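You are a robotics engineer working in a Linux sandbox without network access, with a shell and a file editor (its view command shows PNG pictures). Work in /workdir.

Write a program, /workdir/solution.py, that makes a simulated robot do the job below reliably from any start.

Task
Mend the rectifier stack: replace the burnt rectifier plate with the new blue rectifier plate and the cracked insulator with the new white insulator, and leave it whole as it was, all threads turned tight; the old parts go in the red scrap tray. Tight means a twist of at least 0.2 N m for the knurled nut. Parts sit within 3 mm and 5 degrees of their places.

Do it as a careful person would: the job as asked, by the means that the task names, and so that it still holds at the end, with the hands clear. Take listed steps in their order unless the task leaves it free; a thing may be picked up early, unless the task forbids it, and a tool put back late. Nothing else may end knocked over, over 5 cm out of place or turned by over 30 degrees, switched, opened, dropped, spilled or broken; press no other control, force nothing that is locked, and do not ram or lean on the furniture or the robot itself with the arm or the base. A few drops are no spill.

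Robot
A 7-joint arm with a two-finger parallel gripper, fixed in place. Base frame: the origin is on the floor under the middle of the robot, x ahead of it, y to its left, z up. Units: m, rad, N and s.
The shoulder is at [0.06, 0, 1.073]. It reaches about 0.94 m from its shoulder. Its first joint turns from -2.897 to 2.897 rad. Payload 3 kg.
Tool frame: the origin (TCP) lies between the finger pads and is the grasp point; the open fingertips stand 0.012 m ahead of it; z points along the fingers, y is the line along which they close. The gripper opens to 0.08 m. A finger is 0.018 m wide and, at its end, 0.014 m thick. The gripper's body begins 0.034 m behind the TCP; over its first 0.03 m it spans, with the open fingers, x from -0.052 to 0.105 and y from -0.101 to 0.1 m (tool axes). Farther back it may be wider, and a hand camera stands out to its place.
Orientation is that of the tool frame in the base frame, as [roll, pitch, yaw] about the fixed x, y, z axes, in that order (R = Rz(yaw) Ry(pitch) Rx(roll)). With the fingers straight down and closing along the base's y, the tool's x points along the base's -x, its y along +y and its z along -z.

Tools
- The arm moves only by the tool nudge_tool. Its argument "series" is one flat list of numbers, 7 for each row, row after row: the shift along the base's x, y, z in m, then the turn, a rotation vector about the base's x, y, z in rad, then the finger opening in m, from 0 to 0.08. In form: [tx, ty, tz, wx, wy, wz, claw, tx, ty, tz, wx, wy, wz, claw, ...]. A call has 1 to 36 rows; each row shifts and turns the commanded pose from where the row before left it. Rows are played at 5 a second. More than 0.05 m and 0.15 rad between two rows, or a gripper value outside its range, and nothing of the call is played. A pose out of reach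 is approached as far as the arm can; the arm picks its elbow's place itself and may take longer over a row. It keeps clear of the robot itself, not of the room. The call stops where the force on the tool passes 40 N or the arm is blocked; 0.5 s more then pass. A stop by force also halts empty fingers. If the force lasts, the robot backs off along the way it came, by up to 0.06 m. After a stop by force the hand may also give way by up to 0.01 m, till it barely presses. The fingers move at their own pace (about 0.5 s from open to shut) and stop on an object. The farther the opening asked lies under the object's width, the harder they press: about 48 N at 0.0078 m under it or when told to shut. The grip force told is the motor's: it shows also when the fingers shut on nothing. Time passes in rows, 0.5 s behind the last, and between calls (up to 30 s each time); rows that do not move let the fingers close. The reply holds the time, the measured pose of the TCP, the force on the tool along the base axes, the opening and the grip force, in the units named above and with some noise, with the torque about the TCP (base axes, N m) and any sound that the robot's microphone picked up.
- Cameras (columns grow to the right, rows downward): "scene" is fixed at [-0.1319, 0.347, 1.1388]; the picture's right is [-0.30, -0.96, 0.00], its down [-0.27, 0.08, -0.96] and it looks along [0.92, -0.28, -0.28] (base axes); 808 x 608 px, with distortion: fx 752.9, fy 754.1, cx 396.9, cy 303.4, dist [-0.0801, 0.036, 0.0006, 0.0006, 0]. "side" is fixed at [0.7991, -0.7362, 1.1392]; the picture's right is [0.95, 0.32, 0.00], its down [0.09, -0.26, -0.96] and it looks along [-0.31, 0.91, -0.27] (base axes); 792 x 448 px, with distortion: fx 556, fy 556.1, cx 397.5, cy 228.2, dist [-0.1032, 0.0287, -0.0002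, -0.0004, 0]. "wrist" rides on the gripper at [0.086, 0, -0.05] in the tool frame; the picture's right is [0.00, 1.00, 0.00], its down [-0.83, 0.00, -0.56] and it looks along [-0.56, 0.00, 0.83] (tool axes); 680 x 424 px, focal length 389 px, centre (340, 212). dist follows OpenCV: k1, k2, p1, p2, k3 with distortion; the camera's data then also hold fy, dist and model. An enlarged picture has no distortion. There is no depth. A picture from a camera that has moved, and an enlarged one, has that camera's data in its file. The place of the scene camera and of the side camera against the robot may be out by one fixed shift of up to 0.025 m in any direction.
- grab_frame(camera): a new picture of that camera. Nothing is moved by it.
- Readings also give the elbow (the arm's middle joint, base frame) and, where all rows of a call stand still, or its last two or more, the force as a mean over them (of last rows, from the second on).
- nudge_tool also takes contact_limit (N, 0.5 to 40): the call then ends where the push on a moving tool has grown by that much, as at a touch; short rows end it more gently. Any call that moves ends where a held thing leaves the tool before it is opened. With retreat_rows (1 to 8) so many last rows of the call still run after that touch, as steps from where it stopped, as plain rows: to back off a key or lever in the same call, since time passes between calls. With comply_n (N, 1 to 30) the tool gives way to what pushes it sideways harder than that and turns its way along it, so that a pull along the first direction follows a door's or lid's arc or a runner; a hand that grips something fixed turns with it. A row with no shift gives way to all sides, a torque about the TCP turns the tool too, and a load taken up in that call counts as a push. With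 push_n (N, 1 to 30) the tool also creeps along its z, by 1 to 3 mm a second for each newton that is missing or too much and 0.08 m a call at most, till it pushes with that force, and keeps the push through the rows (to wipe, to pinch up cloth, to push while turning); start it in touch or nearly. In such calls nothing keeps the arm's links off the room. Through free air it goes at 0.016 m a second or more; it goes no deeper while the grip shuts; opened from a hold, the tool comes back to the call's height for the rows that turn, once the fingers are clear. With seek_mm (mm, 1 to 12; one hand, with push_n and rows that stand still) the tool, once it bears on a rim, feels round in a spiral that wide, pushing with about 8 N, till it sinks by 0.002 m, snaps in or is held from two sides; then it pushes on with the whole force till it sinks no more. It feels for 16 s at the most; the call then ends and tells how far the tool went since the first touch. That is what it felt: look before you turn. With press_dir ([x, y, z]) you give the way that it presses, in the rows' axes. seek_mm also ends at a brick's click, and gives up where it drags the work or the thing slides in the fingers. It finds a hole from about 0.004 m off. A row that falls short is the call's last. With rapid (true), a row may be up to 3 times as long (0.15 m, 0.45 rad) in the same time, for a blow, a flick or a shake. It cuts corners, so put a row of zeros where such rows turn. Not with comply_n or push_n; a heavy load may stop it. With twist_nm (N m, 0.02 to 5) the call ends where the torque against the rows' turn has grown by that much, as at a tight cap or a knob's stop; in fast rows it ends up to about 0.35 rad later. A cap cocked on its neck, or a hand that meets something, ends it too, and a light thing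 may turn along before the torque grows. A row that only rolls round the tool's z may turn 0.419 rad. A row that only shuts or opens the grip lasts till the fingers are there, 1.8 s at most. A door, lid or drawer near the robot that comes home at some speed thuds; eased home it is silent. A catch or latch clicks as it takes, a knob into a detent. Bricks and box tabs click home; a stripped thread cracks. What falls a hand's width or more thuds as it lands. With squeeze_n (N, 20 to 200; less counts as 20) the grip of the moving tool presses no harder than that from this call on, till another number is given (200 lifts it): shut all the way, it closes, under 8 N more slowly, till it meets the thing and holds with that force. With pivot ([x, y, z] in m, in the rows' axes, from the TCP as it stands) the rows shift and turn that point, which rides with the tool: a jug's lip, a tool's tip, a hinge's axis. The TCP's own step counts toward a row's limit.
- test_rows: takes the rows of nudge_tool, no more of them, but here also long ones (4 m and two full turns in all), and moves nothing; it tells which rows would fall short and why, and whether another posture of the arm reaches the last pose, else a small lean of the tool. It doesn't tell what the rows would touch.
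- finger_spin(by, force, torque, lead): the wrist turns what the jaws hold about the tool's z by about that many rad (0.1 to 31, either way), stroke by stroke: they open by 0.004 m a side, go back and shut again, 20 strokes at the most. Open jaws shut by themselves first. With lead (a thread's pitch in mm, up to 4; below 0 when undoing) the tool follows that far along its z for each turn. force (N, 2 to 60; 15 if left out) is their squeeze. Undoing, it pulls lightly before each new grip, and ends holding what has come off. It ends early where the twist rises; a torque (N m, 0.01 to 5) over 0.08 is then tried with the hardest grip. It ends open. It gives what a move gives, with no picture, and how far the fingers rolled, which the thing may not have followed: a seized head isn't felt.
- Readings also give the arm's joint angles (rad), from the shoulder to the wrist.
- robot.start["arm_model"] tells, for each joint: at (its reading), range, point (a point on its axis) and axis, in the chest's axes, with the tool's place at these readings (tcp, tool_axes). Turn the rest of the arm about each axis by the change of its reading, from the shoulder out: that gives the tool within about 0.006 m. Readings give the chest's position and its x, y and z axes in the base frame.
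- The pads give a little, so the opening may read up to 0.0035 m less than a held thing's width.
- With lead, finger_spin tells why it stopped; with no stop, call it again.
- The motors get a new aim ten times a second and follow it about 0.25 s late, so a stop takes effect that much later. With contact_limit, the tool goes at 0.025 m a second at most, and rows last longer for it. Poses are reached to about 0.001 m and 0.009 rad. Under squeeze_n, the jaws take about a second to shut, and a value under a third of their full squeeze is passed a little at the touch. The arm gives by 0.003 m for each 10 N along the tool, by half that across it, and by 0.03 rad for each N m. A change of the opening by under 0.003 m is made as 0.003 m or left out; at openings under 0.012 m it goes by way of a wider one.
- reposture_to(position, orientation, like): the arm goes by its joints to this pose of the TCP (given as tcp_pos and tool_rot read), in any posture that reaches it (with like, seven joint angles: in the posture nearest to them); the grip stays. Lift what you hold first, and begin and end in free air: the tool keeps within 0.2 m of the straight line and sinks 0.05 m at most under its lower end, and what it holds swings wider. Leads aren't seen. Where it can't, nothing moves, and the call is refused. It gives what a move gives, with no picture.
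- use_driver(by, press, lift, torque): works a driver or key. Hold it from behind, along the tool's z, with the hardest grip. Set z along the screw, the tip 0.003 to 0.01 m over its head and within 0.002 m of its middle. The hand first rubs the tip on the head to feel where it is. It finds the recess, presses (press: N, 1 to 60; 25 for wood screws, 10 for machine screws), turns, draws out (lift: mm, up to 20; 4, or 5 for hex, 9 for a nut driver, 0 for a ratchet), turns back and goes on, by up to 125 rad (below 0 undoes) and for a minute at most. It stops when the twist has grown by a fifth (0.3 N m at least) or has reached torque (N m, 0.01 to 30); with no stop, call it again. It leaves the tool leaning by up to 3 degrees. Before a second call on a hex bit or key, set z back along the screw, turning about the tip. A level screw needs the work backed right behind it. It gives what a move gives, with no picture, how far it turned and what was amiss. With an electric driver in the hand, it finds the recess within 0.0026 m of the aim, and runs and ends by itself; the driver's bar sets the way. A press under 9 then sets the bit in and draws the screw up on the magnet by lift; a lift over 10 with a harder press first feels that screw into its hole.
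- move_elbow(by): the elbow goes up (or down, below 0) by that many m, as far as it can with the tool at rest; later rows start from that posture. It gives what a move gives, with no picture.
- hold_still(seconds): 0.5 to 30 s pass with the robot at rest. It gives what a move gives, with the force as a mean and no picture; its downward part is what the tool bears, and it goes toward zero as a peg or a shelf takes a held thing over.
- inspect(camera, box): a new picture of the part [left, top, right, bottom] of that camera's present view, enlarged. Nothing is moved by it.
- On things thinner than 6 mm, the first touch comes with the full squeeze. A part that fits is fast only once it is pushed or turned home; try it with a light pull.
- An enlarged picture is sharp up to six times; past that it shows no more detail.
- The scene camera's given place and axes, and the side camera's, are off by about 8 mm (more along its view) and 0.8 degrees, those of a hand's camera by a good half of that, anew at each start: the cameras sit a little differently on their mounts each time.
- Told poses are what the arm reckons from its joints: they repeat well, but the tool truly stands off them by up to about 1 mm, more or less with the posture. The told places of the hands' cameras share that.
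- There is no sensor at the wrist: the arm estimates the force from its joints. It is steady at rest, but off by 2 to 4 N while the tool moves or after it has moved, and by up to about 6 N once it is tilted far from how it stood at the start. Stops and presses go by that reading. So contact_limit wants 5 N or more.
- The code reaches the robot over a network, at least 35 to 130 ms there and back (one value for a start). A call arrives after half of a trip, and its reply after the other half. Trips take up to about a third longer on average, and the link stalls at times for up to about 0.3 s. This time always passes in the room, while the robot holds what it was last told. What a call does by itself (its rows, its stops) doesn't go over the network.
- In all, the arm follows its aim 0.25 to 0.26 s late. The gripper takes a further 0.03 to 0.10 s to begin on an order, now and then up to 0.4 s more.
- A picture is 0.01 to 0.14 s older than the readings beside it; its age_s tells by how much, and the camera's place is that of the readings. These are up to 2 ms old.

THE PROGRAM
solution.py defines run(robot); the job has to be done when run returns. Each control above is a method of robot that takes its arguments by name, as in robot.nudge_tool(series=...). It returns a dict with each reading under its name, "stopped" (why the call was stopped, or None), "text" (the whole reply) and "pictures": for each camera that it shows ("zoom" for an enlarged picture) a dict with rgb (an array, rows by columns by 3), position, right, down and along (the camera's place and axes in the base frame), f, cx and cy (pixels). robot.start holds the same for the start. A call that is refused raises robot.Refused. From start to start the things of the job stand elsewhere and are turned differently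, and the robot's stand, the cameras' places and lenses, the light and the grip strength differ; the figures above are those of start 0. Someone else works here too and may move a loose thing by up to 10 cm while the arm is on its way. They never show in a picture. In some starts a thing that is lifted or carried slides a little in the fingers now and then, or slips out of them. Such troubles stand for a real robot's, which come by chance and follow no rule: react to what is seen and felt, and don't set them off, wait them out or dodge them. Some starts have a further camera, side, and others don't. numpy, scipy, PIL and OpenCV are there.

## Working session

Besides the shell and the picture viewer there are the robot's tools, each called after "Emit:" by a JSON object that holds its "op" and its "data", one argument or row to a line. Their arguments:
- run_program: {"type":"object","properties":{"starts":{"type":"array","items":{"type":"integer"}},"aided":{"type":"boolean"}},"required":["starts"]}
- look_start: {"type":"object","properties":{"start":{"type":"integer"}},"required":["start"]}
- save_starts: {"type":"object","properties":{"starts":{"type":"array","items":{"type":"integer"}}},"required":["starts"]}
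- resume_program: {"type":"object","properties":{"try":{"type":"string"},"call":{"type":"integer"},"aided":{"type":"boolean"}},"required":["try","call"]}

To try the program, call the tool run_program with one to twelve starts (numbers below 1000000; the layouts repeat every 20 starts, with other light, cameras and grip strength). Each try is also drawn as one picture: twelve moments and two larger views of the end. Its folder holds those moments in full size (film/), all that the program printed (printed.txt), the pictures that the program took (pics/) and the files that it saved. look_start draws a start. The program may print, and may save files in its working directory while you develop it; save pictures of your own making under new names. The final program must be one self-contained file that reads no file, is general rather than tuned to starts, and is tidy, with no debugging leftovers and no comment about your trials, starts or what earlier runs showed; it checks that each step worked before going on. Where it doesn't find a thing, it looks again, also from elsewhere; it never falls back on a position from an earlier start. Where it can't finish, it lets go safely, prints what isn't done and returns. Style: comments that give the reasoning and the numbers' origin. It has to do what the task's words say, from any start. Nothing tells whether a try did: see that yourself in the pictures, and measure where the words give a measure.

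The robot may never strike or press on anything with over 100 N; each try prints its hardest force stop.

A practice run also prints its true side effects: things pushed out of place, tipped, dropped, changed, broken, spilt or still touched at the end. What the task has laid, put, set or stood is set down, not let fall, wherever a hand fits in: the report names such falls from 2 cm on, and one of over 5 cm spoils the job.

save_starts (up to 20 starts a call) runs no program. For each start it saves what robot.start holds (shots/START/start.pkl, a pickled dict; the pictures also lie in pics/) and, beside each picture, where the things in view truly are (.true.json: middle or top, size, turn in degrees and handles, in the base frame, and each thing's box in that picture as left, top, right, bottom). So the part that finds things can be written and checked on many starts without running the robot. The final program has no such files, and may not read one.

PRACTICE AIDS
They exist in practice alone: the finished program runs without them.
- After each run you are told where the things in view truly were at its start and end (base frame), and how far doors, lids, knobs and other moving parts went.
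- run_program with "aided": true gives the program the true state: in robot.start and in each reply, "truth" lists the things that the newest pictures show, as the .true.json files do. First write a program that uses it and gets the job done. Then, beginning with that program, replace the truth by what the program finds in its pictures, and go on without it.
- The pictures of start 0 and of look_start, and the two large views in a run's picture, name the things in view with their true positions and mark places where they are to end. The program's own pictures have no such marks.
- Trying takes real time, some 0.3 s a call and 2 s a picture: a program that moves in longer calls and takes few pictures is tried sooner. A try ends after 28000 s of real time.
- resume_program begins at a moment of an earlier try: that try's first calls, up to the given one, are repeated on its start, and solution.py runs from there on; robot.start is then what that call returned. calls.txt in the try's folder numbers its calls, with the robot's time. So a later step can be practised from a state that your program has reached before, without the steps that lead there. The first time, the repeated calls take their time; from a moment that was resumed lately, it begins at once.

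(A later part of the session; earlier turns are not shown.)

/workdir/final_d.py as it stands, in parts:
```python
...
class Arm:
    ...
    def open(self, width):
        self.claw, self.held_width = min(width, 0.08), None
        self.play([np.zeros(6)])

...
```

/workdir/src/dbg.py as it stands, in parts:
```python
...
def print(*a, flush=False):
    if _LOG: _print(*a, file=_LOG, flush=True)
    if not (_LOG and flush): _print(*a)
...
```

Emit:
{"op": "run_program", "data": {
  "starts": [11000,11101,11203,11306,11408,11509,11611,11712,11814,11915,12016,12117]
}}

```text
start 11000: the program ran to its end; ended at 908 s after 337 calls; force stops 0; side effects: none; picture: runs/031_start11000/film.png
truly, at the start (base frame, m): black terminal lug middle [0.701, 0.114, 0.772], turned -135.0 degrees; blue rectifier plate middle [0.711, 0.124, 0.78], turned -45.0 degrees; copper spacer middle [0.711, 0.124, 0.789], turned -45.0 degrees; blue rectifier plate middle [0.711, 0.124, 0.797], turned -45.0 degrees; copper spacer middle [0.711, 0.124, 0.806], turned -45.0 degrees; blue rectifier plate middle [0.603, -0.027, 0.744], turned -74.0 degrees; copper spacer middle [0.711, 0.124, 0.823], turned -45.0 degrees; blue rectifier plate middle [0.711, 0.124, 0.831], turned -45.0 degrees; red terminal lug middle [0.701, 0.114, 0.84], turned -135.0 degrees; white insulator middle [0.519, 0.229, 0.744], turned -104.0 degrees; knurled nut middle [0.711, 0.124, 0.859], turned -45.0 degrees; burnt rectifier plate middle [0.711, 0.124, 0.814], turned -45.0 degrees; cracked insulator middle [0.711, 0.124, 0.848], turned -45.0 degrees; scrap top [0.799, 0.007, 0.744], turned -45.0 degrees
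truly, at the end (base frame, m): black terminal lug middle [0.701, 0.113, 0.772], turned -136.0 degrees; blue rectifier plate middle [0.71, 0.122, 0.78], turned -46.0 degrees; copper spacer middle [0.71, 0.122, 0.789], turned -46.0 degrees; blue rectifier plate middle [0.71, 0.122, 0.797], turned -46.0 degrees; copper spacer middle [0.71, 0.122, 0.806], turned -46.0 degrees; blue rectifier plate middle [0.71, 0.122, 0.814], turned -74.0 degrees; copper spacer middle [0.711, 0.122, 0.823], turned -49.0 degrees; blue rectifier plate middle [0.711, 0.122, 0.831], turned -46.0 degrees; red terminal lug middle [0.701, 0.112, 0.84], turned -134.0 degrees; white insulator middle [0.711, 0.122, 0.848], turned -97.0 degrees; knurled nut middle [0.71, 0.122, 0.859], turned -110.0 degrees; burnt rectifier plate middle [0.812, 0.026, 0.748], turned 60.0 degrees; cracked insulator middle [0.765, -0.028, 0.748], turned -45.0 degrees; scrap top [0.8, 0.007, 0.744], turned -45.0 degrees; grey power unit middle [0.682, 0.15, 0.802], turned -46.0 degrees; red scrap tray middle [0.8, 0.007, 0.754], turned -45.0 degrees
The stack is mended and both old parts lie in the scrap tray.

start 11101: the program ran to its end; ended at 872 s after 341 calls; force stops 0; side effects: none; picture: runs/031_start11101/film.png
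truly, at the start (base frame, m): black terminal lug middle [0.465, 0.626, 0.772], turned -90.0 degrees; blue rectifier plate middle [0.465, 0.64, 0.78], turned 0.0 degrees; copper spacer middle [0.465, 0.64, 0.789], turned 0.0 degrees; blue rectifier plate middle [0.465, 0.64, 0.797], turned 0.0 degrees; copper spacer middle [0.465, 0.64, 0.806], turned 0.0 degrees; blue rectifier plate middle [0.362, 0.446, 0.744], turned -49.0 degrees; copper spacer middle [0.465, 0.64, 0.823], turned 0.0 degrees; blue rectifier plate middle [0.465, 0.64, 0.831], turned 0.0 degrees; red terminal lug middle [0.465, 0.626, 0.84], turned -90.0 degrees; white insulator middle [0.331, 0.542, 0.744], turned -106.0 degrees; knurled nut middle [0.465, 0.64, 0.859], turned 0.0 degrees; burnt rectifier plate middle [0.465, 0.64, 0.814], turned 0.0 degrees; cracked insulator middle [0.465, 0.64, 0.848], turned 0.0 degrees; scrap top [0.61, 0.62, 0.744], turned 0.0 degrees; grey power unit middle [0.425, 0.64, 0.802], turned 0.0 degrees
truly, at the end (base frame, m): black terminal lug middle [0.466, 0.626, 0.772], turned -90.0 degrees; blue rectifier plate middle [0.466, 0.639, 0.78], turned 0.0 degrees; copper spacer middle [0.466, 0.639, 0.789], turned 0.0 degrees; blue rectifier plate middle [0.466, 0.639, 0.797], turned 0.0 degrees; copper spacer middle [0.466, 0.639, 0.806], turned 0.0 degrees; blue rectifier plate middle [0.466, 0.64, 0.814], turned -48.0 degrees; copper spacer middle [0.466, 0.639, 0.823], turned -1.0 degrees; blue rectifier plate middle [0.466, 0.64, 0.831], turned 0.0 degrees; red terminal lug middle [0.466, 0.626, 0.84], turned -90.0 degrees; white insulator middle [0.466, 0.639, 0.848], turned -98.0 degrees; knurled nut middle [0.466, 0.639, 0.859], turned -34.0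 degrees; burnt rectifier plate middle [0.605, 0.641, 0.748], turned 60.0 degrees; cracked insulator middle [0.607, 0.571, 0.748], turned 0.0 degrees; scrap top [0.61, 0.621, 0.744], turned 0.0 degrees; grey power unit middle [0.426, 0.639, 0.802], turned 0.0 degrees; red scrap tray middle [0.61, 0.621, 0.754], turned 0.0 degrees
The stack is mended and both old parts lie in the scrap tray.

start 11203: the program ran to its end; ended at 919 s after 328 calls; force stops 0; side effects: none; picture: runs/031_start11203/film.png
truly, at the start (base frame, m): black terminal lug middle [0.63, 0.185, 0.772], turned -135.0 degrees; blue rectifier plate middle [0.64, 0.195, 0.78], turned -45.0 degrees; copper spacer middle [0.64, 0.195, 0.789], turned -45.0 degrees; blue rectifier plate middle [0.64, 0.195, 0.797], turned -45.0 degrees; copper spacer middle [0.64, 0.195, 0.806], turned -45.0 degrees; blue rectifier plate middle [0.448, 0.106, 0.744], turned -81.0 degrees; copper spacer middle [0.64, 0.195, 0.823], turned -45.0 degrees; blue rectifier plate middle [0.64, 0.195, 0.831], turned -45.0 degrees; red terminal lug middle [0.63, 0.185, 0.84], turned -135.0 degrees; white insulator middle [0.584, 0.071, 0.744], turned 14.0 degrees; knurled nut middle [0.64, 0.195, 0.859], turned -45.0 degrees; burnt rectifier plate middle [0.64, 0.195, 0.814], turned -45.0 degrees; cracked insulator middle [0.64, 0.195, 0.848], turned -45.0 degrees; scrap top [0.728, 0.078, 0.744], turned -45.0 degrees; grey power unit middle [0.612, 0.223, 0.802], turned -45.0 degrees
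truly, at the end (base frame, m): black terminal lug middle [0.629, 0.183, 0.772], turned -136.0 degrees; blue rectifier plate middle [0.639, 0.193, 0.78], turned -46.0 degrees; copper spacer middle [0.639, 0.193, 0.789], turned -46.0 degrees; blue rectifier plate middle [0.639, 0.193, 0.797], turned -46.0 degrees; copper spacer middle [0.639, 0.193, 0.806], turned -46.0 degrees; blue rectifier plate middle [0.639, 0.193, 0.814], turned -82.0 degrees; copper spacer middle [0.639, 0.193, 0.823], turned -46.0 degrees; blue rectifier plate middle [0.639, 0.193, 0.831], turned -46.0 degrees; red terminal lug middle [0.63, 0.184, 0.84], turned -135.0 degrees; white insulator middle [0.639, 0.193, 0.848], turned 13.0 degrees; knurled nut middle [0.639, 0.193, 0.859], turned 83.0 degrees; burnt rectifier plate middle [0.742, 0.093, 0.748], turned -151.0 degrees; cracked insulator middle [0.694, 0.041, 0.748], turned -46.0 degrees; scrap top [0.729, 0.078, 0.744], turned -45.0 degrees; grey power unit middle [0.611, 0.221, 0.802], turned -46.0 degrees; red scrap tray middle [0.729, 0.078, 0.754], turned -45.0 degrees
The stack is mended and both old parts lie in the scrap tray.

start 11306: the program ran to its end; ended at 916 s after 359 calls; force stops 0; side effects: none; picture: runs/031_start11306/film.png
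truly, at the start (base frame, m): black terminal lug middle [0.807, 0.221, 0.772], turned -135.0 degrees; blue rectifier plate middle [0.817, 0.23, 0.78], turned -45.0 degrees; copper spacer middle [0.817, 0.23, 0.789], turned -45.0 degrees; blue rectifier plate middle [0.817, 0.23, 0.797], turned -45.0 degrees; copper spacer middle [0.817, 0.23, 0.806], turned -45.0 degrees; blue rectifier plate middle [0.721, 0.156, 0.744], turned -50.0 degrees; copper spacer middle [0.817, 0.23, 0.823], turned -45.0 degrees; blue rectifier plate middle [0.817, 0.23, 0.831], turned -45.0 degrees; red terminal lug middle [0.807, 0.221, 0.84], turned -135.0 degrees; white insulator middle [0.598, 0.175, 0.744], turned -68.0 degrees; knurled nut middle [0.817, 0.23, 0.859], turned -45.0 degrees; burnt rectifier plate middle [0.817, 0.23, 0.814], turned -45.0 degrees; cracked insulator middle [0.817, 0.23, 0.848], turned -45.0 degrees; scrap top [0.905, 0.113, 0.744], turned -45.0 degrees
truly, at the end (base frame, m): black terminal lug middle [0.805, 0.217, 0.772], turned -137.0 degrees; blue rectifier plate middle [0.815, 0.226, 0.78], turned -47.0 degrees; copper spacer middle [0.815, 0.226, 0.789], turned -48.0 degrees; blue rectifier plate middle [0.815, 0.226, 0.797], turned -47.0 degrees; copper spacer middle [0.815, 0.226, 0.806], turned -47.0 degrees; blue rectifier plate middle [0.815, 0.226, 0.814], turned -52.0 degrees; copper spacer middle [0.815, 0.226, 0.823], turned -48.0 degrees; blue rectifier plate middle [0.815, 0.226, 0.831], turned -46.0 degrees; red terminal lug middle [0.805, 0.217, 0.84], turned -137.0 degrees; white insulator middle [0.815, 0.226, 0.848], turned -69.0 degrees; knurled nut middle [0.815, 0.226, 0.859], turned -73.0 degrees; burnt rectifier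 plate middle [0.915, 0.108, 0.748], turned -10.0 degrees; cracked insulator middle [0.871, 0.077, 0.748], turned -46.0 degrees; scrap top [0.905, 0.113, 0.744], turned -45.0 degrees; grey power unit middle [0.788, 0.255, 0.802], turned -47.0 degrees; red scrap tray middle [0.905, 0.113, 0.754], turned -45.0 degrees
Trying the red terminal lug again: its tab does not point the way it did.
The stack is mended and both old parts lie in the scrap tray.

start 11408: the program ran to its end; ended at 853 s after 334 calls; force stops 0; side effects: none; picture: runs/031_start11408/film.png
truly, at the start (base frame, m): black terminal lug middle [0.701, 0.114, 0.772], turned -135.0 degrees; blue rectifier plate middle [0.711, 0.124, 0.78], turned -45.0 degrees; copper spacer middle [0.711, 0.124, 0.789], turned -45.0 degrees; blue rectifier plate middle [0.711, 0.124, 0.797], turned -45.0 degrees; copper spacer middle [0.711, 0.124, 0.806], turned -45.0 degrees; blue rectifier plate middle [0.506, 0.035, 0.744], turned 116.0 degrees; copper spacer middle [0.711, 0.124, 0.823], turned -45.0 degrees; blue rectifier plate middle [0.711, 0.124, 0.831], turned -45.0 degrees; red terminal lug middle [0.701, 0.114, 0.84], turned -135.0 degrees; white insulator middle [0.556, 0.25, 0.744], turned -20.0 degrees; knurled nut middle [0.711, 0.124, 0.859], turned -45.0 degrees; burnt rectifier plate middle [0.711, 0.124, 0.814], turned -45.0 degrees; cracked insulator middle [0.711, 0.124, 0.848], turned -45.0 degrees; scrap top [0.799, 0.007, 0.744], turned -45.0 degrees
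truly, at the end (base frame, m): black terminal lug middle [0.7, 0.114, 0.772], turned -136.0 degrees; blue rectifier plate middle [0.71, 0.123, 0.78], turned -46.0 degrees; copper spacer middle [0.71, 0.123, 0.789], turned -46.0 degrees; blue rectifier plate middle [0.71, 0.123, 0.797], turned -46.0 degrees; copper spacer middle [0.71, 0.123, 0.806], turned -46.0 degrees; blue rectifier plate middle [0.71, 0.123, 0.814], turned 115.0 degrees; copper spacer middle [0.71, 0.123, 0.823], turned -46.0 degrees; blue rectifier plate middle [0.71, 0.123, 0.831], turned -46.0 degrees; red terminal lug middle [0.701, 0.113, 0.84], turned -135.0 degrees; white insulator middle [0.71, 0.123, 0.848], turned 17.0 degrees; knurled nut middle [0.71, 0.123, 0.859], turned -64.0 degrees; burnt rectifier plate middle [0.81, 0.024, 0.748], turned -165.0 degrees; cracked insulator middle [0.766, -0.027, 0.748], turned -45.0 degrees; scrap top [0.801, 0.008, 0.744], turned -45.0 degrees; grey power unit middle [0.682, 0.151, 0.802], turned -46.0 degrees; red scrap tray middle [0.801, 0.008, 0.754], turned -45.0 degrees
The stack is mended and both old parts lie in the scrap tray.

start 11509: the program ran to its end; ended at 894 s after 337 calls; force stops 0; side effects: none; picture: runs/031_start11509/film.png
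truly, at the start (base frame, m): black terminal lug middle [0.736, 0.15, 0.772], turned -135.0 degrees; blue rectifier plate middle [0.746, 0.159, 0.78], turned -45.0 degrees; copper spacer middle [0.746, 0.159, 0.789], turned -45.0 degrees; blue rectifier plate middle [0.746, 0.159, 0.797], turned -45.0 degrees; copper spacer middle [0.746, 0.159, 0.806], turned -45.0 degrees; blue rectifier plate middle [0.674, 0.006, 0.744], turned -140.0 degrees; copper spacer middle [0.746, 0.159, 0.823], turned -45.0 degrees; blue rectifier plate middle [0.746, 0.159, 0.831], turned -45.0 degrees; red terminal lug middle [0.736, 0.15, 0.84], turned -135.0 degrees; white insulator middle [0.641, 0.291, 0.744], turned 20.0 degrees; knurled nut middle [0.746, 0.159, 0.859], turned -45.0 degrees; burnt rectifier plate middle [0.746, 0.159, 0.814], turned -45.0 degrees; cracked insulator middle [0.746, 0.159, 0.848], turned -45.0 degrees; scrap top [0.834, 0.042, 0.744], turned -45.0 degrees
truly, at the end (base frame, m): black terminal lug middle [0.736, 0.148, 0.772], turned -136.0 degrees; blue rectifier plate middle [0.745, 0.157, 0.78], turned -46.0 degrees; copper spacer middle [0.745, 0.157, 0.789], turned -46.0 degrees; blue rectifier plate middle [0.745, 0.157, 0.797], turned -46.0 degrees; copper spacer middle [0.746, 0.157, 0.806], turned -46.0 degrees; blue rectifier plate middle [0.746, 0.158, 0.814], turned -141.0 degrees; copper spacer middle [0.746, 0.158, 0.823], turned -45.0 degrees; blue rectifier plate middle [0.746, 0.158, 0.831], turned -45.0 degrees; red terminal lug middle [0.736, 0.148, 0.84], turned -135.0 degrees; white insulator middle [0.746, 0.157, 0.848], turned 110.0 degrees; knurled nut middle [0.745, 0.157, 0.859], turned -67.0 degrees; burnt rectifier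 plate middle [0.849, 0.057, 0.748], turned -7.0 degrees; cracked insulator middle [0.801, 0.007, 0.748], turned -45.0 degrees; scrap top [0.836, 0.042, 0.744], turned -45.0 degrees; grey power unit middle [0.718, 0.186, 0.802], turned -46.0 degrees; red scrap tray middle [0.836, 0.042, 0.754], turned -45.0 degrees
The stack is mended and both old parts lie in the scrap tray.

start 11611: the program ran to its end; ended at 866 s after 341 calls; force stops 0; side effects: none; picture: runs/031_start11611/film.png
truly, at the start (base frame, m): black terminal lug middle [0.595, 0.15, 0.772], turned -135.0 degrees; blue rectifier plate middle [0.605, 0.159, 0.78], turned -45.0 degrees; copper spacer middle [0.605, 0.159, 0.789], turned -45.0 degrees; blue rectifier plate middle [0.605, 0.159, 0.797], turned -45.0 degrees; copper spacer middle [0.605, 0.159, 0.806], turned -45.0 degrees; blue rectifier plate middle [0.508, 0.003, 0.744], turned 158.0 degrees; copper spacer middle [0.605, 0.159, 0.823], turned -45.0 degrees; blue rectifier plate middle [0.605, 0.159, 0.831], turned -45.0 degrees; red terminal lug middle [0.595, 0.15, 0.84], turned -135.0 degrees; white insulator middle [0.42, 0.232, 0.744], turned 95.0 degrees; knurled nut middle [0.605, 0.159, 0.859], turned -45.0 degrees; burnt rectifier plate middle [0.605, 0.159, 0.814], turned -45.0 degrees; cracked insulator middle [0.605, 0.159, 0.848], turned -45.0 degrees; scrap top [0.693, 0.042, 0.744], turned -45.0 degrees; grey power unit middle [0.576, 0.187, 0.802], turned -45.0 degrees
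truly, at the end (base frame, m): black terminal lug middle [0.596, 0.149, 0.772], turned -135.0 degrees; blue rectifier plate middle [0.605, 0.158, 0.78], turned -45.0 degrees; copper spacer middle [0.605, 0.158, 0.789], turned -45.0 degrees; blue rectifier plate middle [0.605, 0.158, 0.797], turned -45.0 degrees; copper spacer middle [0.605, 0.158, 0.806], turned -45.0 degrees; blue rectifier plate middle [0.605, 0.159, 0.814], turned -164.0 degrees; copper spacer middle [0.605, 0.159, 0.823], turned -46.0 degrees; blue rectifier plate middle [0.605, 0.159, 0.831], turned -90.0 degrees; red terminal lug middle [0.596, 0.148, 0.84], turned -135.0 degrees; white insulator middle [0.605, 0.159, 0.848], turned 95.0 degrees; knurled nut middle [0.605, 0.158, 0.859], turned -71.0 degrees; burnt rectifier plate middle [0.709, 0.055, 0.748], turned -150.0 degrees; cracked insulator middle [0.659, 0.007, 0.748], turned -44.0 degrees; scrap top [0.693, 0.042, 0.744], turned -45.0 degrees; grey power unit middle [0.577, 0.187, 0.802], turned -45.0 degrees; red scrap tray middle [0.693, 0.042, 0.754], turned -45.0 degrees
The stack is mended and both old parts lie in the scrap tray.

start 11712: the program ran to its end; ended at 872 s after 348 calls; force stops 0; side effects: none; picture: runs/031_start11712/film.png
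truly, at the start (base frame, m): black terminal lug middle [0.666, 0.221, 0.772], turned -135.0 degrees; blue rectifier plate middle [0.675, 0.23, 0.78], turned -45.0 degrees; copper spacer middle [0.675, 0.23, 0.789], turned -45.0 degrees; blue rectifier plate middle [0.675, 0.23, 0.797], turned -45.0 degrees; copper spacer middle [0.675, 0.23, 0.806], turned -45.0 degrees; blue rectifier plate middle [0.487, 0.238, 0.744], turned -44.0 degrees; copper spacer middle [0.675, 0.23, 0.823], turned -45.0 degrees; blue rectifier plate middle [0.675, 0.23, 0.831], turned -45.0 degrees; red terminal lug middle [0.666, 0.221, 0.84], turned -135.0 degrees; white insulator middle [0.492, 0.322, 0.744], turned 38.0 degrees; knurled nut middle [0.675, 0.23, 0.859], turned -45.0 degrees; burnt rectifier plate middle [0.675, 0.23, 0.814], turned -45.0 degrees; cracked insulator middle [0.675, 0.23, 0.848], turned -45.0 degrees; scrap top [0.764, 0.113, 0.744], turned -45.0 degrees
truly, at the end (base frame, m): black terminal lug middle [0.666, 0.219, 0.772], turned -135.0 degrees; blue rectifier plate middle [0.676, 0.229, 0.78], turned -45.0 degrees; copper spacer middle [0.676, 0.229, 0.789], turned -45.0 degrees; blue rectifier plate middle [0.676, 0.229, 0.797], turned -45.0 degrees; copper spacer middle [0.676, 0.229, 0.806], turned -45.0 degrees; blue rectifier plate middle [0.675, 0.229, 0.814], turned -45.0 degrees; copper spacer middle [0.675, 0.229, 0.823], turned -45.0 degrees; blue rectifier plate middle [0.676, 0.229, 0.831], turned -45.0 degrees; red terminal lug middle [0.666, 0.219, 0.84], turned -137.0 degrees; white insulator middle [0.676, 0.229, 0.848], turned 50.0 degrees; knurled nut middle [0.676, 0.229, 0.859], turned -59.0 degrees; burnt rectifier plate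 middle [0.781, 0.127, 0.748], turned -150.0 degrees; cracked insulator middle [0.729, 0.077, 0.748], turned -45.0 degrees; scrap top [0.764, 0.114, 0.744], turned -45.0 degrees; grey power unit middle [0.647, 0.257, 0.802], turned -45.0 degrees; red scrap tray middle [0.764, 0.114, 0.754], turned -45.0 degrees
The stack is mended and both old parts lie in the scrap tray.

start 11814: the program ran to its end; ended at 910 s after 353 calls; force stops 0; side effects: none; picture: runs/031_start11814/film.png
truly, at the start (base frame, m): black terminal lug middle [0.701, 0.114, 0.772], turned -135.0 degrees; blue rectifier plate middle [0.711, 0.124, 0.78], turned -45.0 degrees; copper spacer middle [0.711, 0.124, 0.789], turned -45.0 degrees; blue rectifier plate middle [0.711, 0.124, 0.797], turned -45.0 degrees; copper spacer middle [0.711, 0.124, 0.806], turned -45.0 degrees; blue rectifier plate middle [0.543, 0.269, 0.744], turned -58.0 degrees; copper spacer middle [0.711, 0.124, 0.823], turned -45.0 degrees; blue rectifier plate middle [0.711, 0.124, 0.831], turned -45.0 degrees; red terminal lug middle [0.701, 0.114, 0.84], turned -135.0 degrees; white insulator middle [0.655, -0.051, 0.744], turned -71.0 degrees; knurled nut middle [0.711, 0.124, 0.859], turned -45.0 degrees; burnt rectifier plate middle [0.711, 0.124, 0.814], turned -45.0 degrees; cracked insulator middle [0.711, 0.124, 0.848], turned -45.0 degrees; scrap top [0.799, 0.007, 0.744], turned -45.0 degrees
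truly, at the end (base frame, m): black terminal lug middle [0.701, 0.114, 0.772], turned -135.0 degrees; blue rectifier plate middle [0.711, 0.123, 0.78], turned -45.0 degrees; copper spacer middle [0.711, 0.123, 0.789], turned -45.0 degrees; blue rectifier plate middle [0.711, 0.123, 0.797], turned -45.0 degrees; copper spacer middle [0.711, 0.123, 0.806], turned -45.0 degrees; blue rectifier plate middle [0.711, 0.123, 0.814], turned -29.0 degrees; copper spacer middle [0.711, 0.123, 0.823], turned -45.0 degrees; blue rectifier plate middle [0.711, 0.123, 0.831], turned 0.0 degrees; red terminal lug middle [0.702, 0.113, 0.84], turned -134.0 degrees; white insulator middle [0.711, 0.123, 0.848], turned -69.0 degrees; knurled nut middle [0.711, 0.123, 0.859], turned -63.0 degrees; burnt rectifier plate middle [0.816, 0.022, 0.748], turned 15.0 degrees; cracked insulator middle [0.767, -0.028, 0.748], turned -45.0 degrees; scrap top [0.802, 0.008, 0.744], turned -45.0 degrees; grey power unit middle [0.683, 0.151, 0.802], turned -45.0 degrees; red scrap tray middle [0.802, 0.008, 0.754], turned -45.0 degrees
Trying the upper blue plate again: it does not show where it was.
The stack is mended and both old parts lie in the scrap tray.

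start 11915: the program ran to its end; ended at 885 s after 328 calls; force stops 0; side effects: none; picture: runs/031_start11915/film.png
truly, at the start (base frame, m): black terminal lug middle [0.701, 0.114, 0.772], turned -135.0 degrees; blue rectifier plate middle [0.711, 0.124, 0.78], turned -45.0 degrees; copper spacer middle [0.711, 0.124, 0.789], turned -45.0 degrees; blue rectifier plate middle [0.711, 0.124, 0.797], turned -45.0 degrees; copper spacer middle [0.711, 0.124, 0.806], turned -45.0 degrees; blue rectifier plate middle [0.536, 0.238, 0.744], turned 58.0 degrees; copper spacer middle [0.711, 0.124, 0.823], turned -45.0 degrees; blue rectifier plate middle [0.711, 0.124, 0.831], turned -45.0 degrees; red terminal lug middle [0.701, 0.114, 0.84], turned -135.0 degrees; white insulator middle [0.589, 0.099, 0.744], turned 48.0 degrees; knurled nut middle [0.711, 0.124, 0.859], turned -45.0 degrees; burnt rectifier plate middle [0.711, 0.124, 0.814], turned -45.0 degrees; cracked insulator middle [0.711, 0.124, 0.848], turned -45.0 degrees; scrap top [0.799, 0.007, 0.744], turned -45.0 degrees; grey power unit middle [0.682, 0.152, 0.802], turned -45.0 degrees; leaflet middle [0.828, 0.27, 0.873], turned -48.0 degrees
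truly, at the end (base frame, m): black terminal lug middle [0.7, 0.113, 0.772], turned -135.0 degrees; blue rectifier plate middle [0.71, 0.123, 0.78], turned -45.0 degrees; copper spacer middle [0.71, 0.123, 0.789], turned -45.0 degrees; blue rectifier plate middle [0.71, 0.123, 0.797], turned -45.0 degrees; copper spacer middle [0.71, 0.123, 0.806], turned -45.0 degrees; blue rectifier plate middle [0.711, 0.123, 0.814], turned 80.0 degrees; copper spacer middle [0.71, 0.123, 0.823], turned -46.0 degrees; blue rectifier plate middle [0.71, 0.123, 0.831], turned -51.0 degrees; red terminal lug middle [0.701, 0.113, 0.84], turned -136.0 degrees; white insulator middle [0.71, 0.122, 0.848], turned 48.0 degrees; knurled nut middle [0.71, 0.122, 0.859], turned -70.0 degrees; burnt rectifier plate middle [0.81, 0.023, 0.748], turned -166.0 degrees; cracked insulator middle [0.766, -0.027, 0.748], turned -45.0 degrees; scrap top [0.799, 0.007, 0.744], turned -45.0 degrees; grey power unit middle [0.682, 0.151, 0.802], turned -45.0 degrees; red scrap tray middle [0.799, 0.007, 0.754], turned -45.0 degrees
The stack is mended and both old parts lie in the scrap tray.

start 12016: the program ran to its end; ended at 883 s after 324 calls; force stops 0; side effects: none; picture: runs/031_start12016/film.png
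truly, at the start (base frame, m): black terminal lug middle [0.63, 0.256, 0.772], turned -135.0 degrees; blue rectifier plate middle [0.64, 0.265, 0.78], turned -45.0 degrees; copper spacer middle [0.64, 0.265, 0.789], turned -45.0 degrees; blue rectifier plate middle [0.64, 0.265, 0.797], turned -45.0 degrees; copper spacer middle [0.64, 0.265, 0.806], turned -45.0 degrees; blue rectifier plate middle [0.532, 0.227, 0.744], turned 104.0 degrees; copper spacer middle [0.64, 0.265, 0.823], turned -45.0 degrees; blue rectifier plate middle [0.64, 0.265, 0.831], turned -45.0 degrees; red terminal lug middle [0.63, 0.256, 0.84], turned -135.0 degrees; white insulator middle [0.366, 0.207, 0.744], turned 145.0 degrees; knurled nut middle [0.64, 0.265, 0.859], turned -45.0 degrees; burnt rectifier plate middle [0.64, 0.265, 0.814], turned -45.0 degrees; cracked insulator middle [0.64, 0.265, 0.848], turned -45.0 degrees; scrap top [0.728, 0.149, 0.744], turned -45.0 degrees
truly, at the end (base frame, m): black terminal lug middle [0.63, 0.255, 0.772], turned -135.0 degrees; blue rectifier plate middle [0.64, 0.264, 0.78], turned -45.0 degrees; copper spacer middle [0.64, 0.264, 0.789], turned -45.0 degrees; blue rectifier plate middle [0.64, 0.264, 0.797], turned -45.0 degrees; copper spacer middle [0.64, 0.264, 0.806], turned -45.0 degrees; blue rectifier plate middle [0.64, 0.264, 0.814], turned 104.0 degrees; copper spacer middle [0.64, 0.264, 0.823], turned -45.0 degrees; blue rectifier plate middle [0.64, 0.264, 0.831], turned -45.0 degrees; red terminal lug middle [0.631, 0.255, 0.84], turned -135.0 degrees; white insulator middle [0.64, 0.264, 0.848], turned 145.0 degrees; knurled nut middle [0.64, 0.264, 0.859], turned -58.0 degrees; burnt rectifier plate middle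 [0.737, 0.168, 0.748], turned 60.0 degrees; cracked insulator middle [0.695, 0.116, 0.748], turned -45.0 degrees; scrap top [0.73, 0.149, 0.744], turned -45.0 degrees; grey power unit middle [0.612, 0.292, 0.802], turned -45.0 degrees; red scrap tray middle [0.73, 0.149, 0.754], turned -45.0 degrees
The stack is mended and both old parts lie in the scrap tray.

start 12117: the program ran to its end; ended at 872 s after 336 calls; force stops 0; side effects: none; picture: runs/031_start12117/film.png
truly, at the start (base frame, m): black terminal lug middle [0.666, 0.15, 0.772], turned -135.0 degrees; blue rectifier plate middle [0.675, 0.159, 0.78], turned -45.0 degrees; copper spacer middle [0.675, 0.159, 0.789], turned -45.0 degrees; blue rectifier plate middle [0.675, 0.159, 0.797], turned -45.0 degrees; copper spacer middle [0.675, 0.159, 0.806], turned -45.0 degrees; blue rectifier plate middle [0.581, 0.062, 0.744], turned 138.0 degrees; copper spacer middle [0.675, 0.159, 0.823], turned -45.0 degrees; blue rectifier plate middle [0.675, 0.159, 0.831], turned -45.0 degrees; red terminal lug middle [0.666, 0.15, 0.84], turned -135.0 degrees; white insulator middle [0.495, 0.18, 0.744], turned 85.0 degrees; knurled nut middle [0.675, 0.159, 0.859], turned -45.0 degrees; burnt rectifier plate middle [0.675, 0.159, 0.814], turned -45.0 degrees; cracked insulator middle [0.675, 0.159, 0.848], turned -45.0 degrees; scrap top [0.764, 0.043, 0.744], turned -45.0 degrees
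truly, at the end (base frame, m): black terminal lug middle [0.665, 0.149, 0.772], turned -135.0 degrees; blue rectifier plate middle [0.674, 0.159, 0.78], turned -45.0 degrees; copper spacer middle [0.674, 0.159, 0.789], turned -45.0 degrees; blue rectifier plate middle [0.674, 0.159, 0.797], turned -45.0 degrees; copper spacer middle [0.674, 0.158, 0.806], turned -45.0 degrees; blue rectifier plate middle [0.675, 0.158, 0.814], turned 137.0 degrees; copper spacer middle [0.674, 0.158, 0.823], turned -46.0 degrees; blue rectifier plate middle [0.675, 0.158, 0.831], turned -46.0 degrees; red terminal lug middle [0.665, 0.149, 0.84], turned -136.0 degrees; white insulator middle [0.675, 0.159, 0.848], turned 84.0 degrees; knurled nut middle [0.675, 0.158, 0.859], turned -74.0 degrees; burnt rectifier plate middle [0.776, 0.056, 0.748], turned -155.0 degrees; cracked insulator middle [0.728, 0.006, 0.748], turned -45.0 degrees; scrap top [0.764, 0.043, 0.744], turned -45.0 degrees; grey power unit middle [0.647, 0.187, 0.802], turned -45.0 degrees; red scrap tray middle [0.764, 0.043, 0.754], turned -45.0 degrees
The stack is mended and both old parts lie in the scrap tray.
```

```bash
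cd /workdir && cmp solution.py final_d.py && echo same && for r in runs/031_*; do echo "== $r"; cat $r/printed.txt; done; grep -n -i "open(\|pickle\|import os\|start [0-9]\|trial\|earlier run" solution.py | grep -v "arm.open\|def open"
python - <<'E'
from PIL import Image
import glob
fs=sorted(glob.glob('/workdir/runs/031_*/film.png'))
W=Image.new('RGB',(4*480,3*300))
for i,f in enumerate(fs):
    im=Image.open(f); w,h=im.size
    W.paste(im.crop((w//2,600,w,h)).resize((480,300)),((i%4)*480,(i//4)*300))
W.save('/workdir/v/ends_031.png')
E
```

```text
same
== runs/031_start11000
The stack is mended and both old parts lie in the scrap tray.
== runs/031_start11101
The stack is mended and both old parts lie in the scrap tray.
== runs/031_start11203
The stack is mended and both old parts lie in the scrap tray.
== runs/031_start11306
Trying the red terminal lug again: its tab does not point the way it did.
The stack is mended and both old parts lie in the scrap tray.
== runs/031_start11408
The stack is mended and both old parts lie in the scrap tray.
== runs/031_start11509
The stack is mended and both old parts lie in the scrap tray.
== runs/031_start11611
The stack is mended and both old parts lie in the scrap tray.
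== runs/031_start11712
The stack is mended and both old parts lie in the scrap tray.
== runs/031_start11814
Trying the upper blue plate again: it does not show where it was.
The stack is mended and both old parts lie in the scrap tray.
== runs/031_start11915
The stack is mended and both old parts lie in the scrap tray.
== runs/031_start12016
The stack is mended and both old parts lie in the scrap tray.
== runs/031_start12117
The stack is mended and both old parts lie in the scrap tray.
```

View /workdir/runs/031_start11306/film.png

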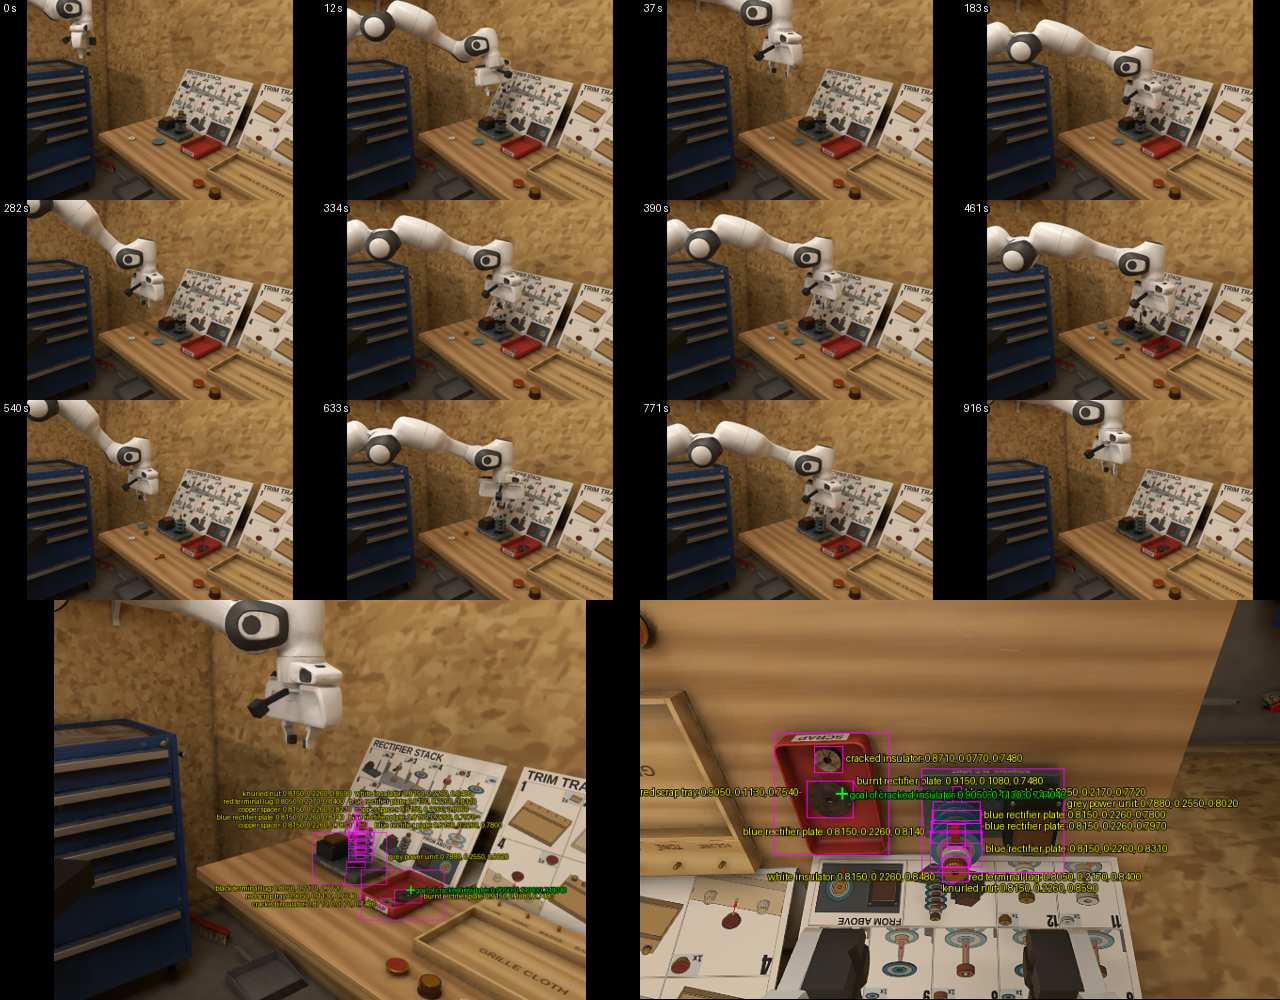

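View /workdir/v/ends_031.png

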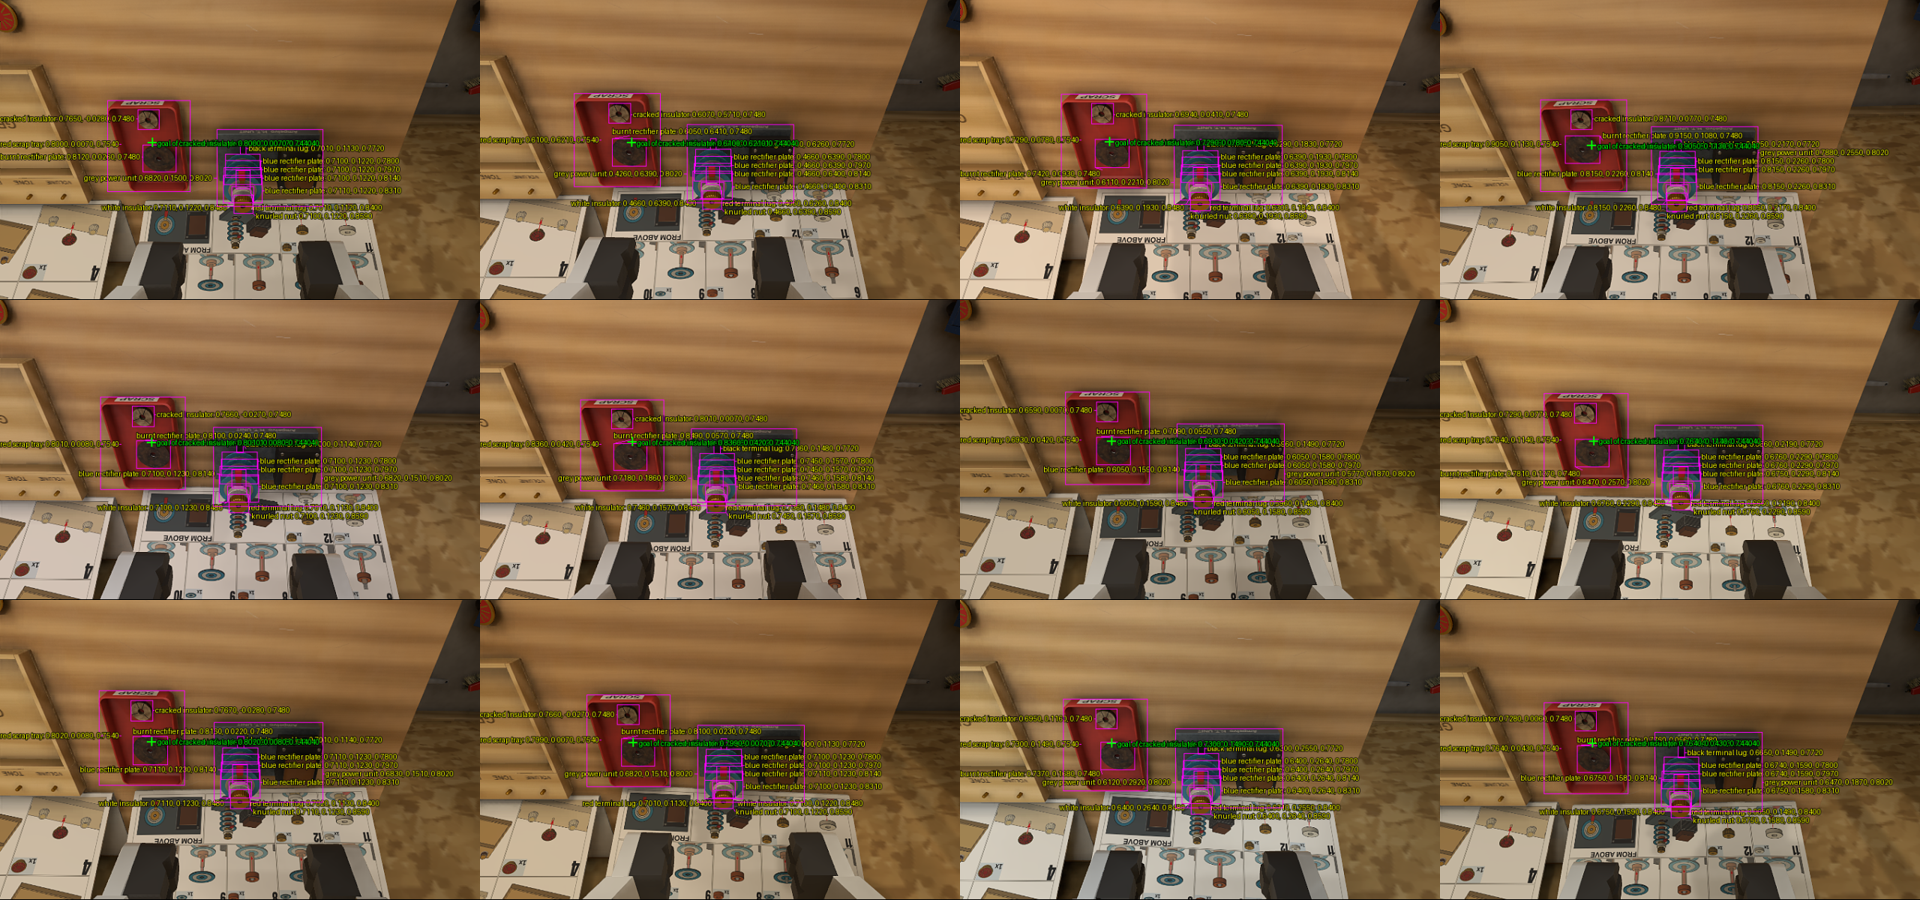

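```bash
cd /workdir && for r in runs/031_*; do echo "$r: $(grep -c 'finger_spin' $r/calls.txt) spins; $(grep 'finger_spin' $r/calls.txt | tail -2 | cut -c1-170 | tr '\n' '|')"; done; python -c "import ast;ast.parse(open('solution.py').read());print('ok')"; tail -12 solution.py
```

```text
runs/031_start11000: 9 spins; 320 881.7 s finger_spin|321 893.5 s finger_spin|
runs/031_start11101: 9 spins; 323 844.4 s finger_spin|325 857.0 s finger_spin|
runs/031_start11203: 9 spins; 311 891.7 s finger_spin|312 903.6 s finger_spin|
runs/031_start11306: 9 spins; 342 888.4 s finger_spin|343 901.0 s finger_spin|
runs/031_start11408: 8 spins; 317 827.5 s finger_spin|318 839.0 s finger_spin|
runs/031_start11509: 9 spins; 320 866.4 s finger_spin|321 878.5 s finger_spin|
runs/031_start11611: 9 spins; 324 839.5 s finger_spin|325 851.4 s finger_spin|
runs/031_start11712: 9 spins; 331 844.5 s finger_spin|332 856.5 s finger_spin|
runs/031_start11814: 8 spins; 335 881.8 s finger_spin|337 894.6 s finger_spin|
runs/031_start11915: 9 spins; 311 856.9 s finger_spin|312 869.1 s finger_spin|
runs/031_start12016: 9 spins; 307 853.8 s finger_spin|308 866.0 s finger_spin|
runs/031_start12117: 9 spins; 319 843.9 s finger_spin|320 856.3 s finger_spin|
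ok
            left -= max(arm.spin(home + max(left, 0) / TURN * PITCH, stretch, torque=TWIST), 1.0)
            reached = reached + 1 if "torque asked" in (arm.reading["stopped"] or "") else 0


def run(robot):
    job = Job(robot)
    try:
        job.mend()
        print("The stack is mended and both old parts lie in the scrap tray.")
    except (Unfinished, Mishap, robot.Refused) as trouble:
        print(f"Stopped: {trouble}.")
        job.give_up()
```

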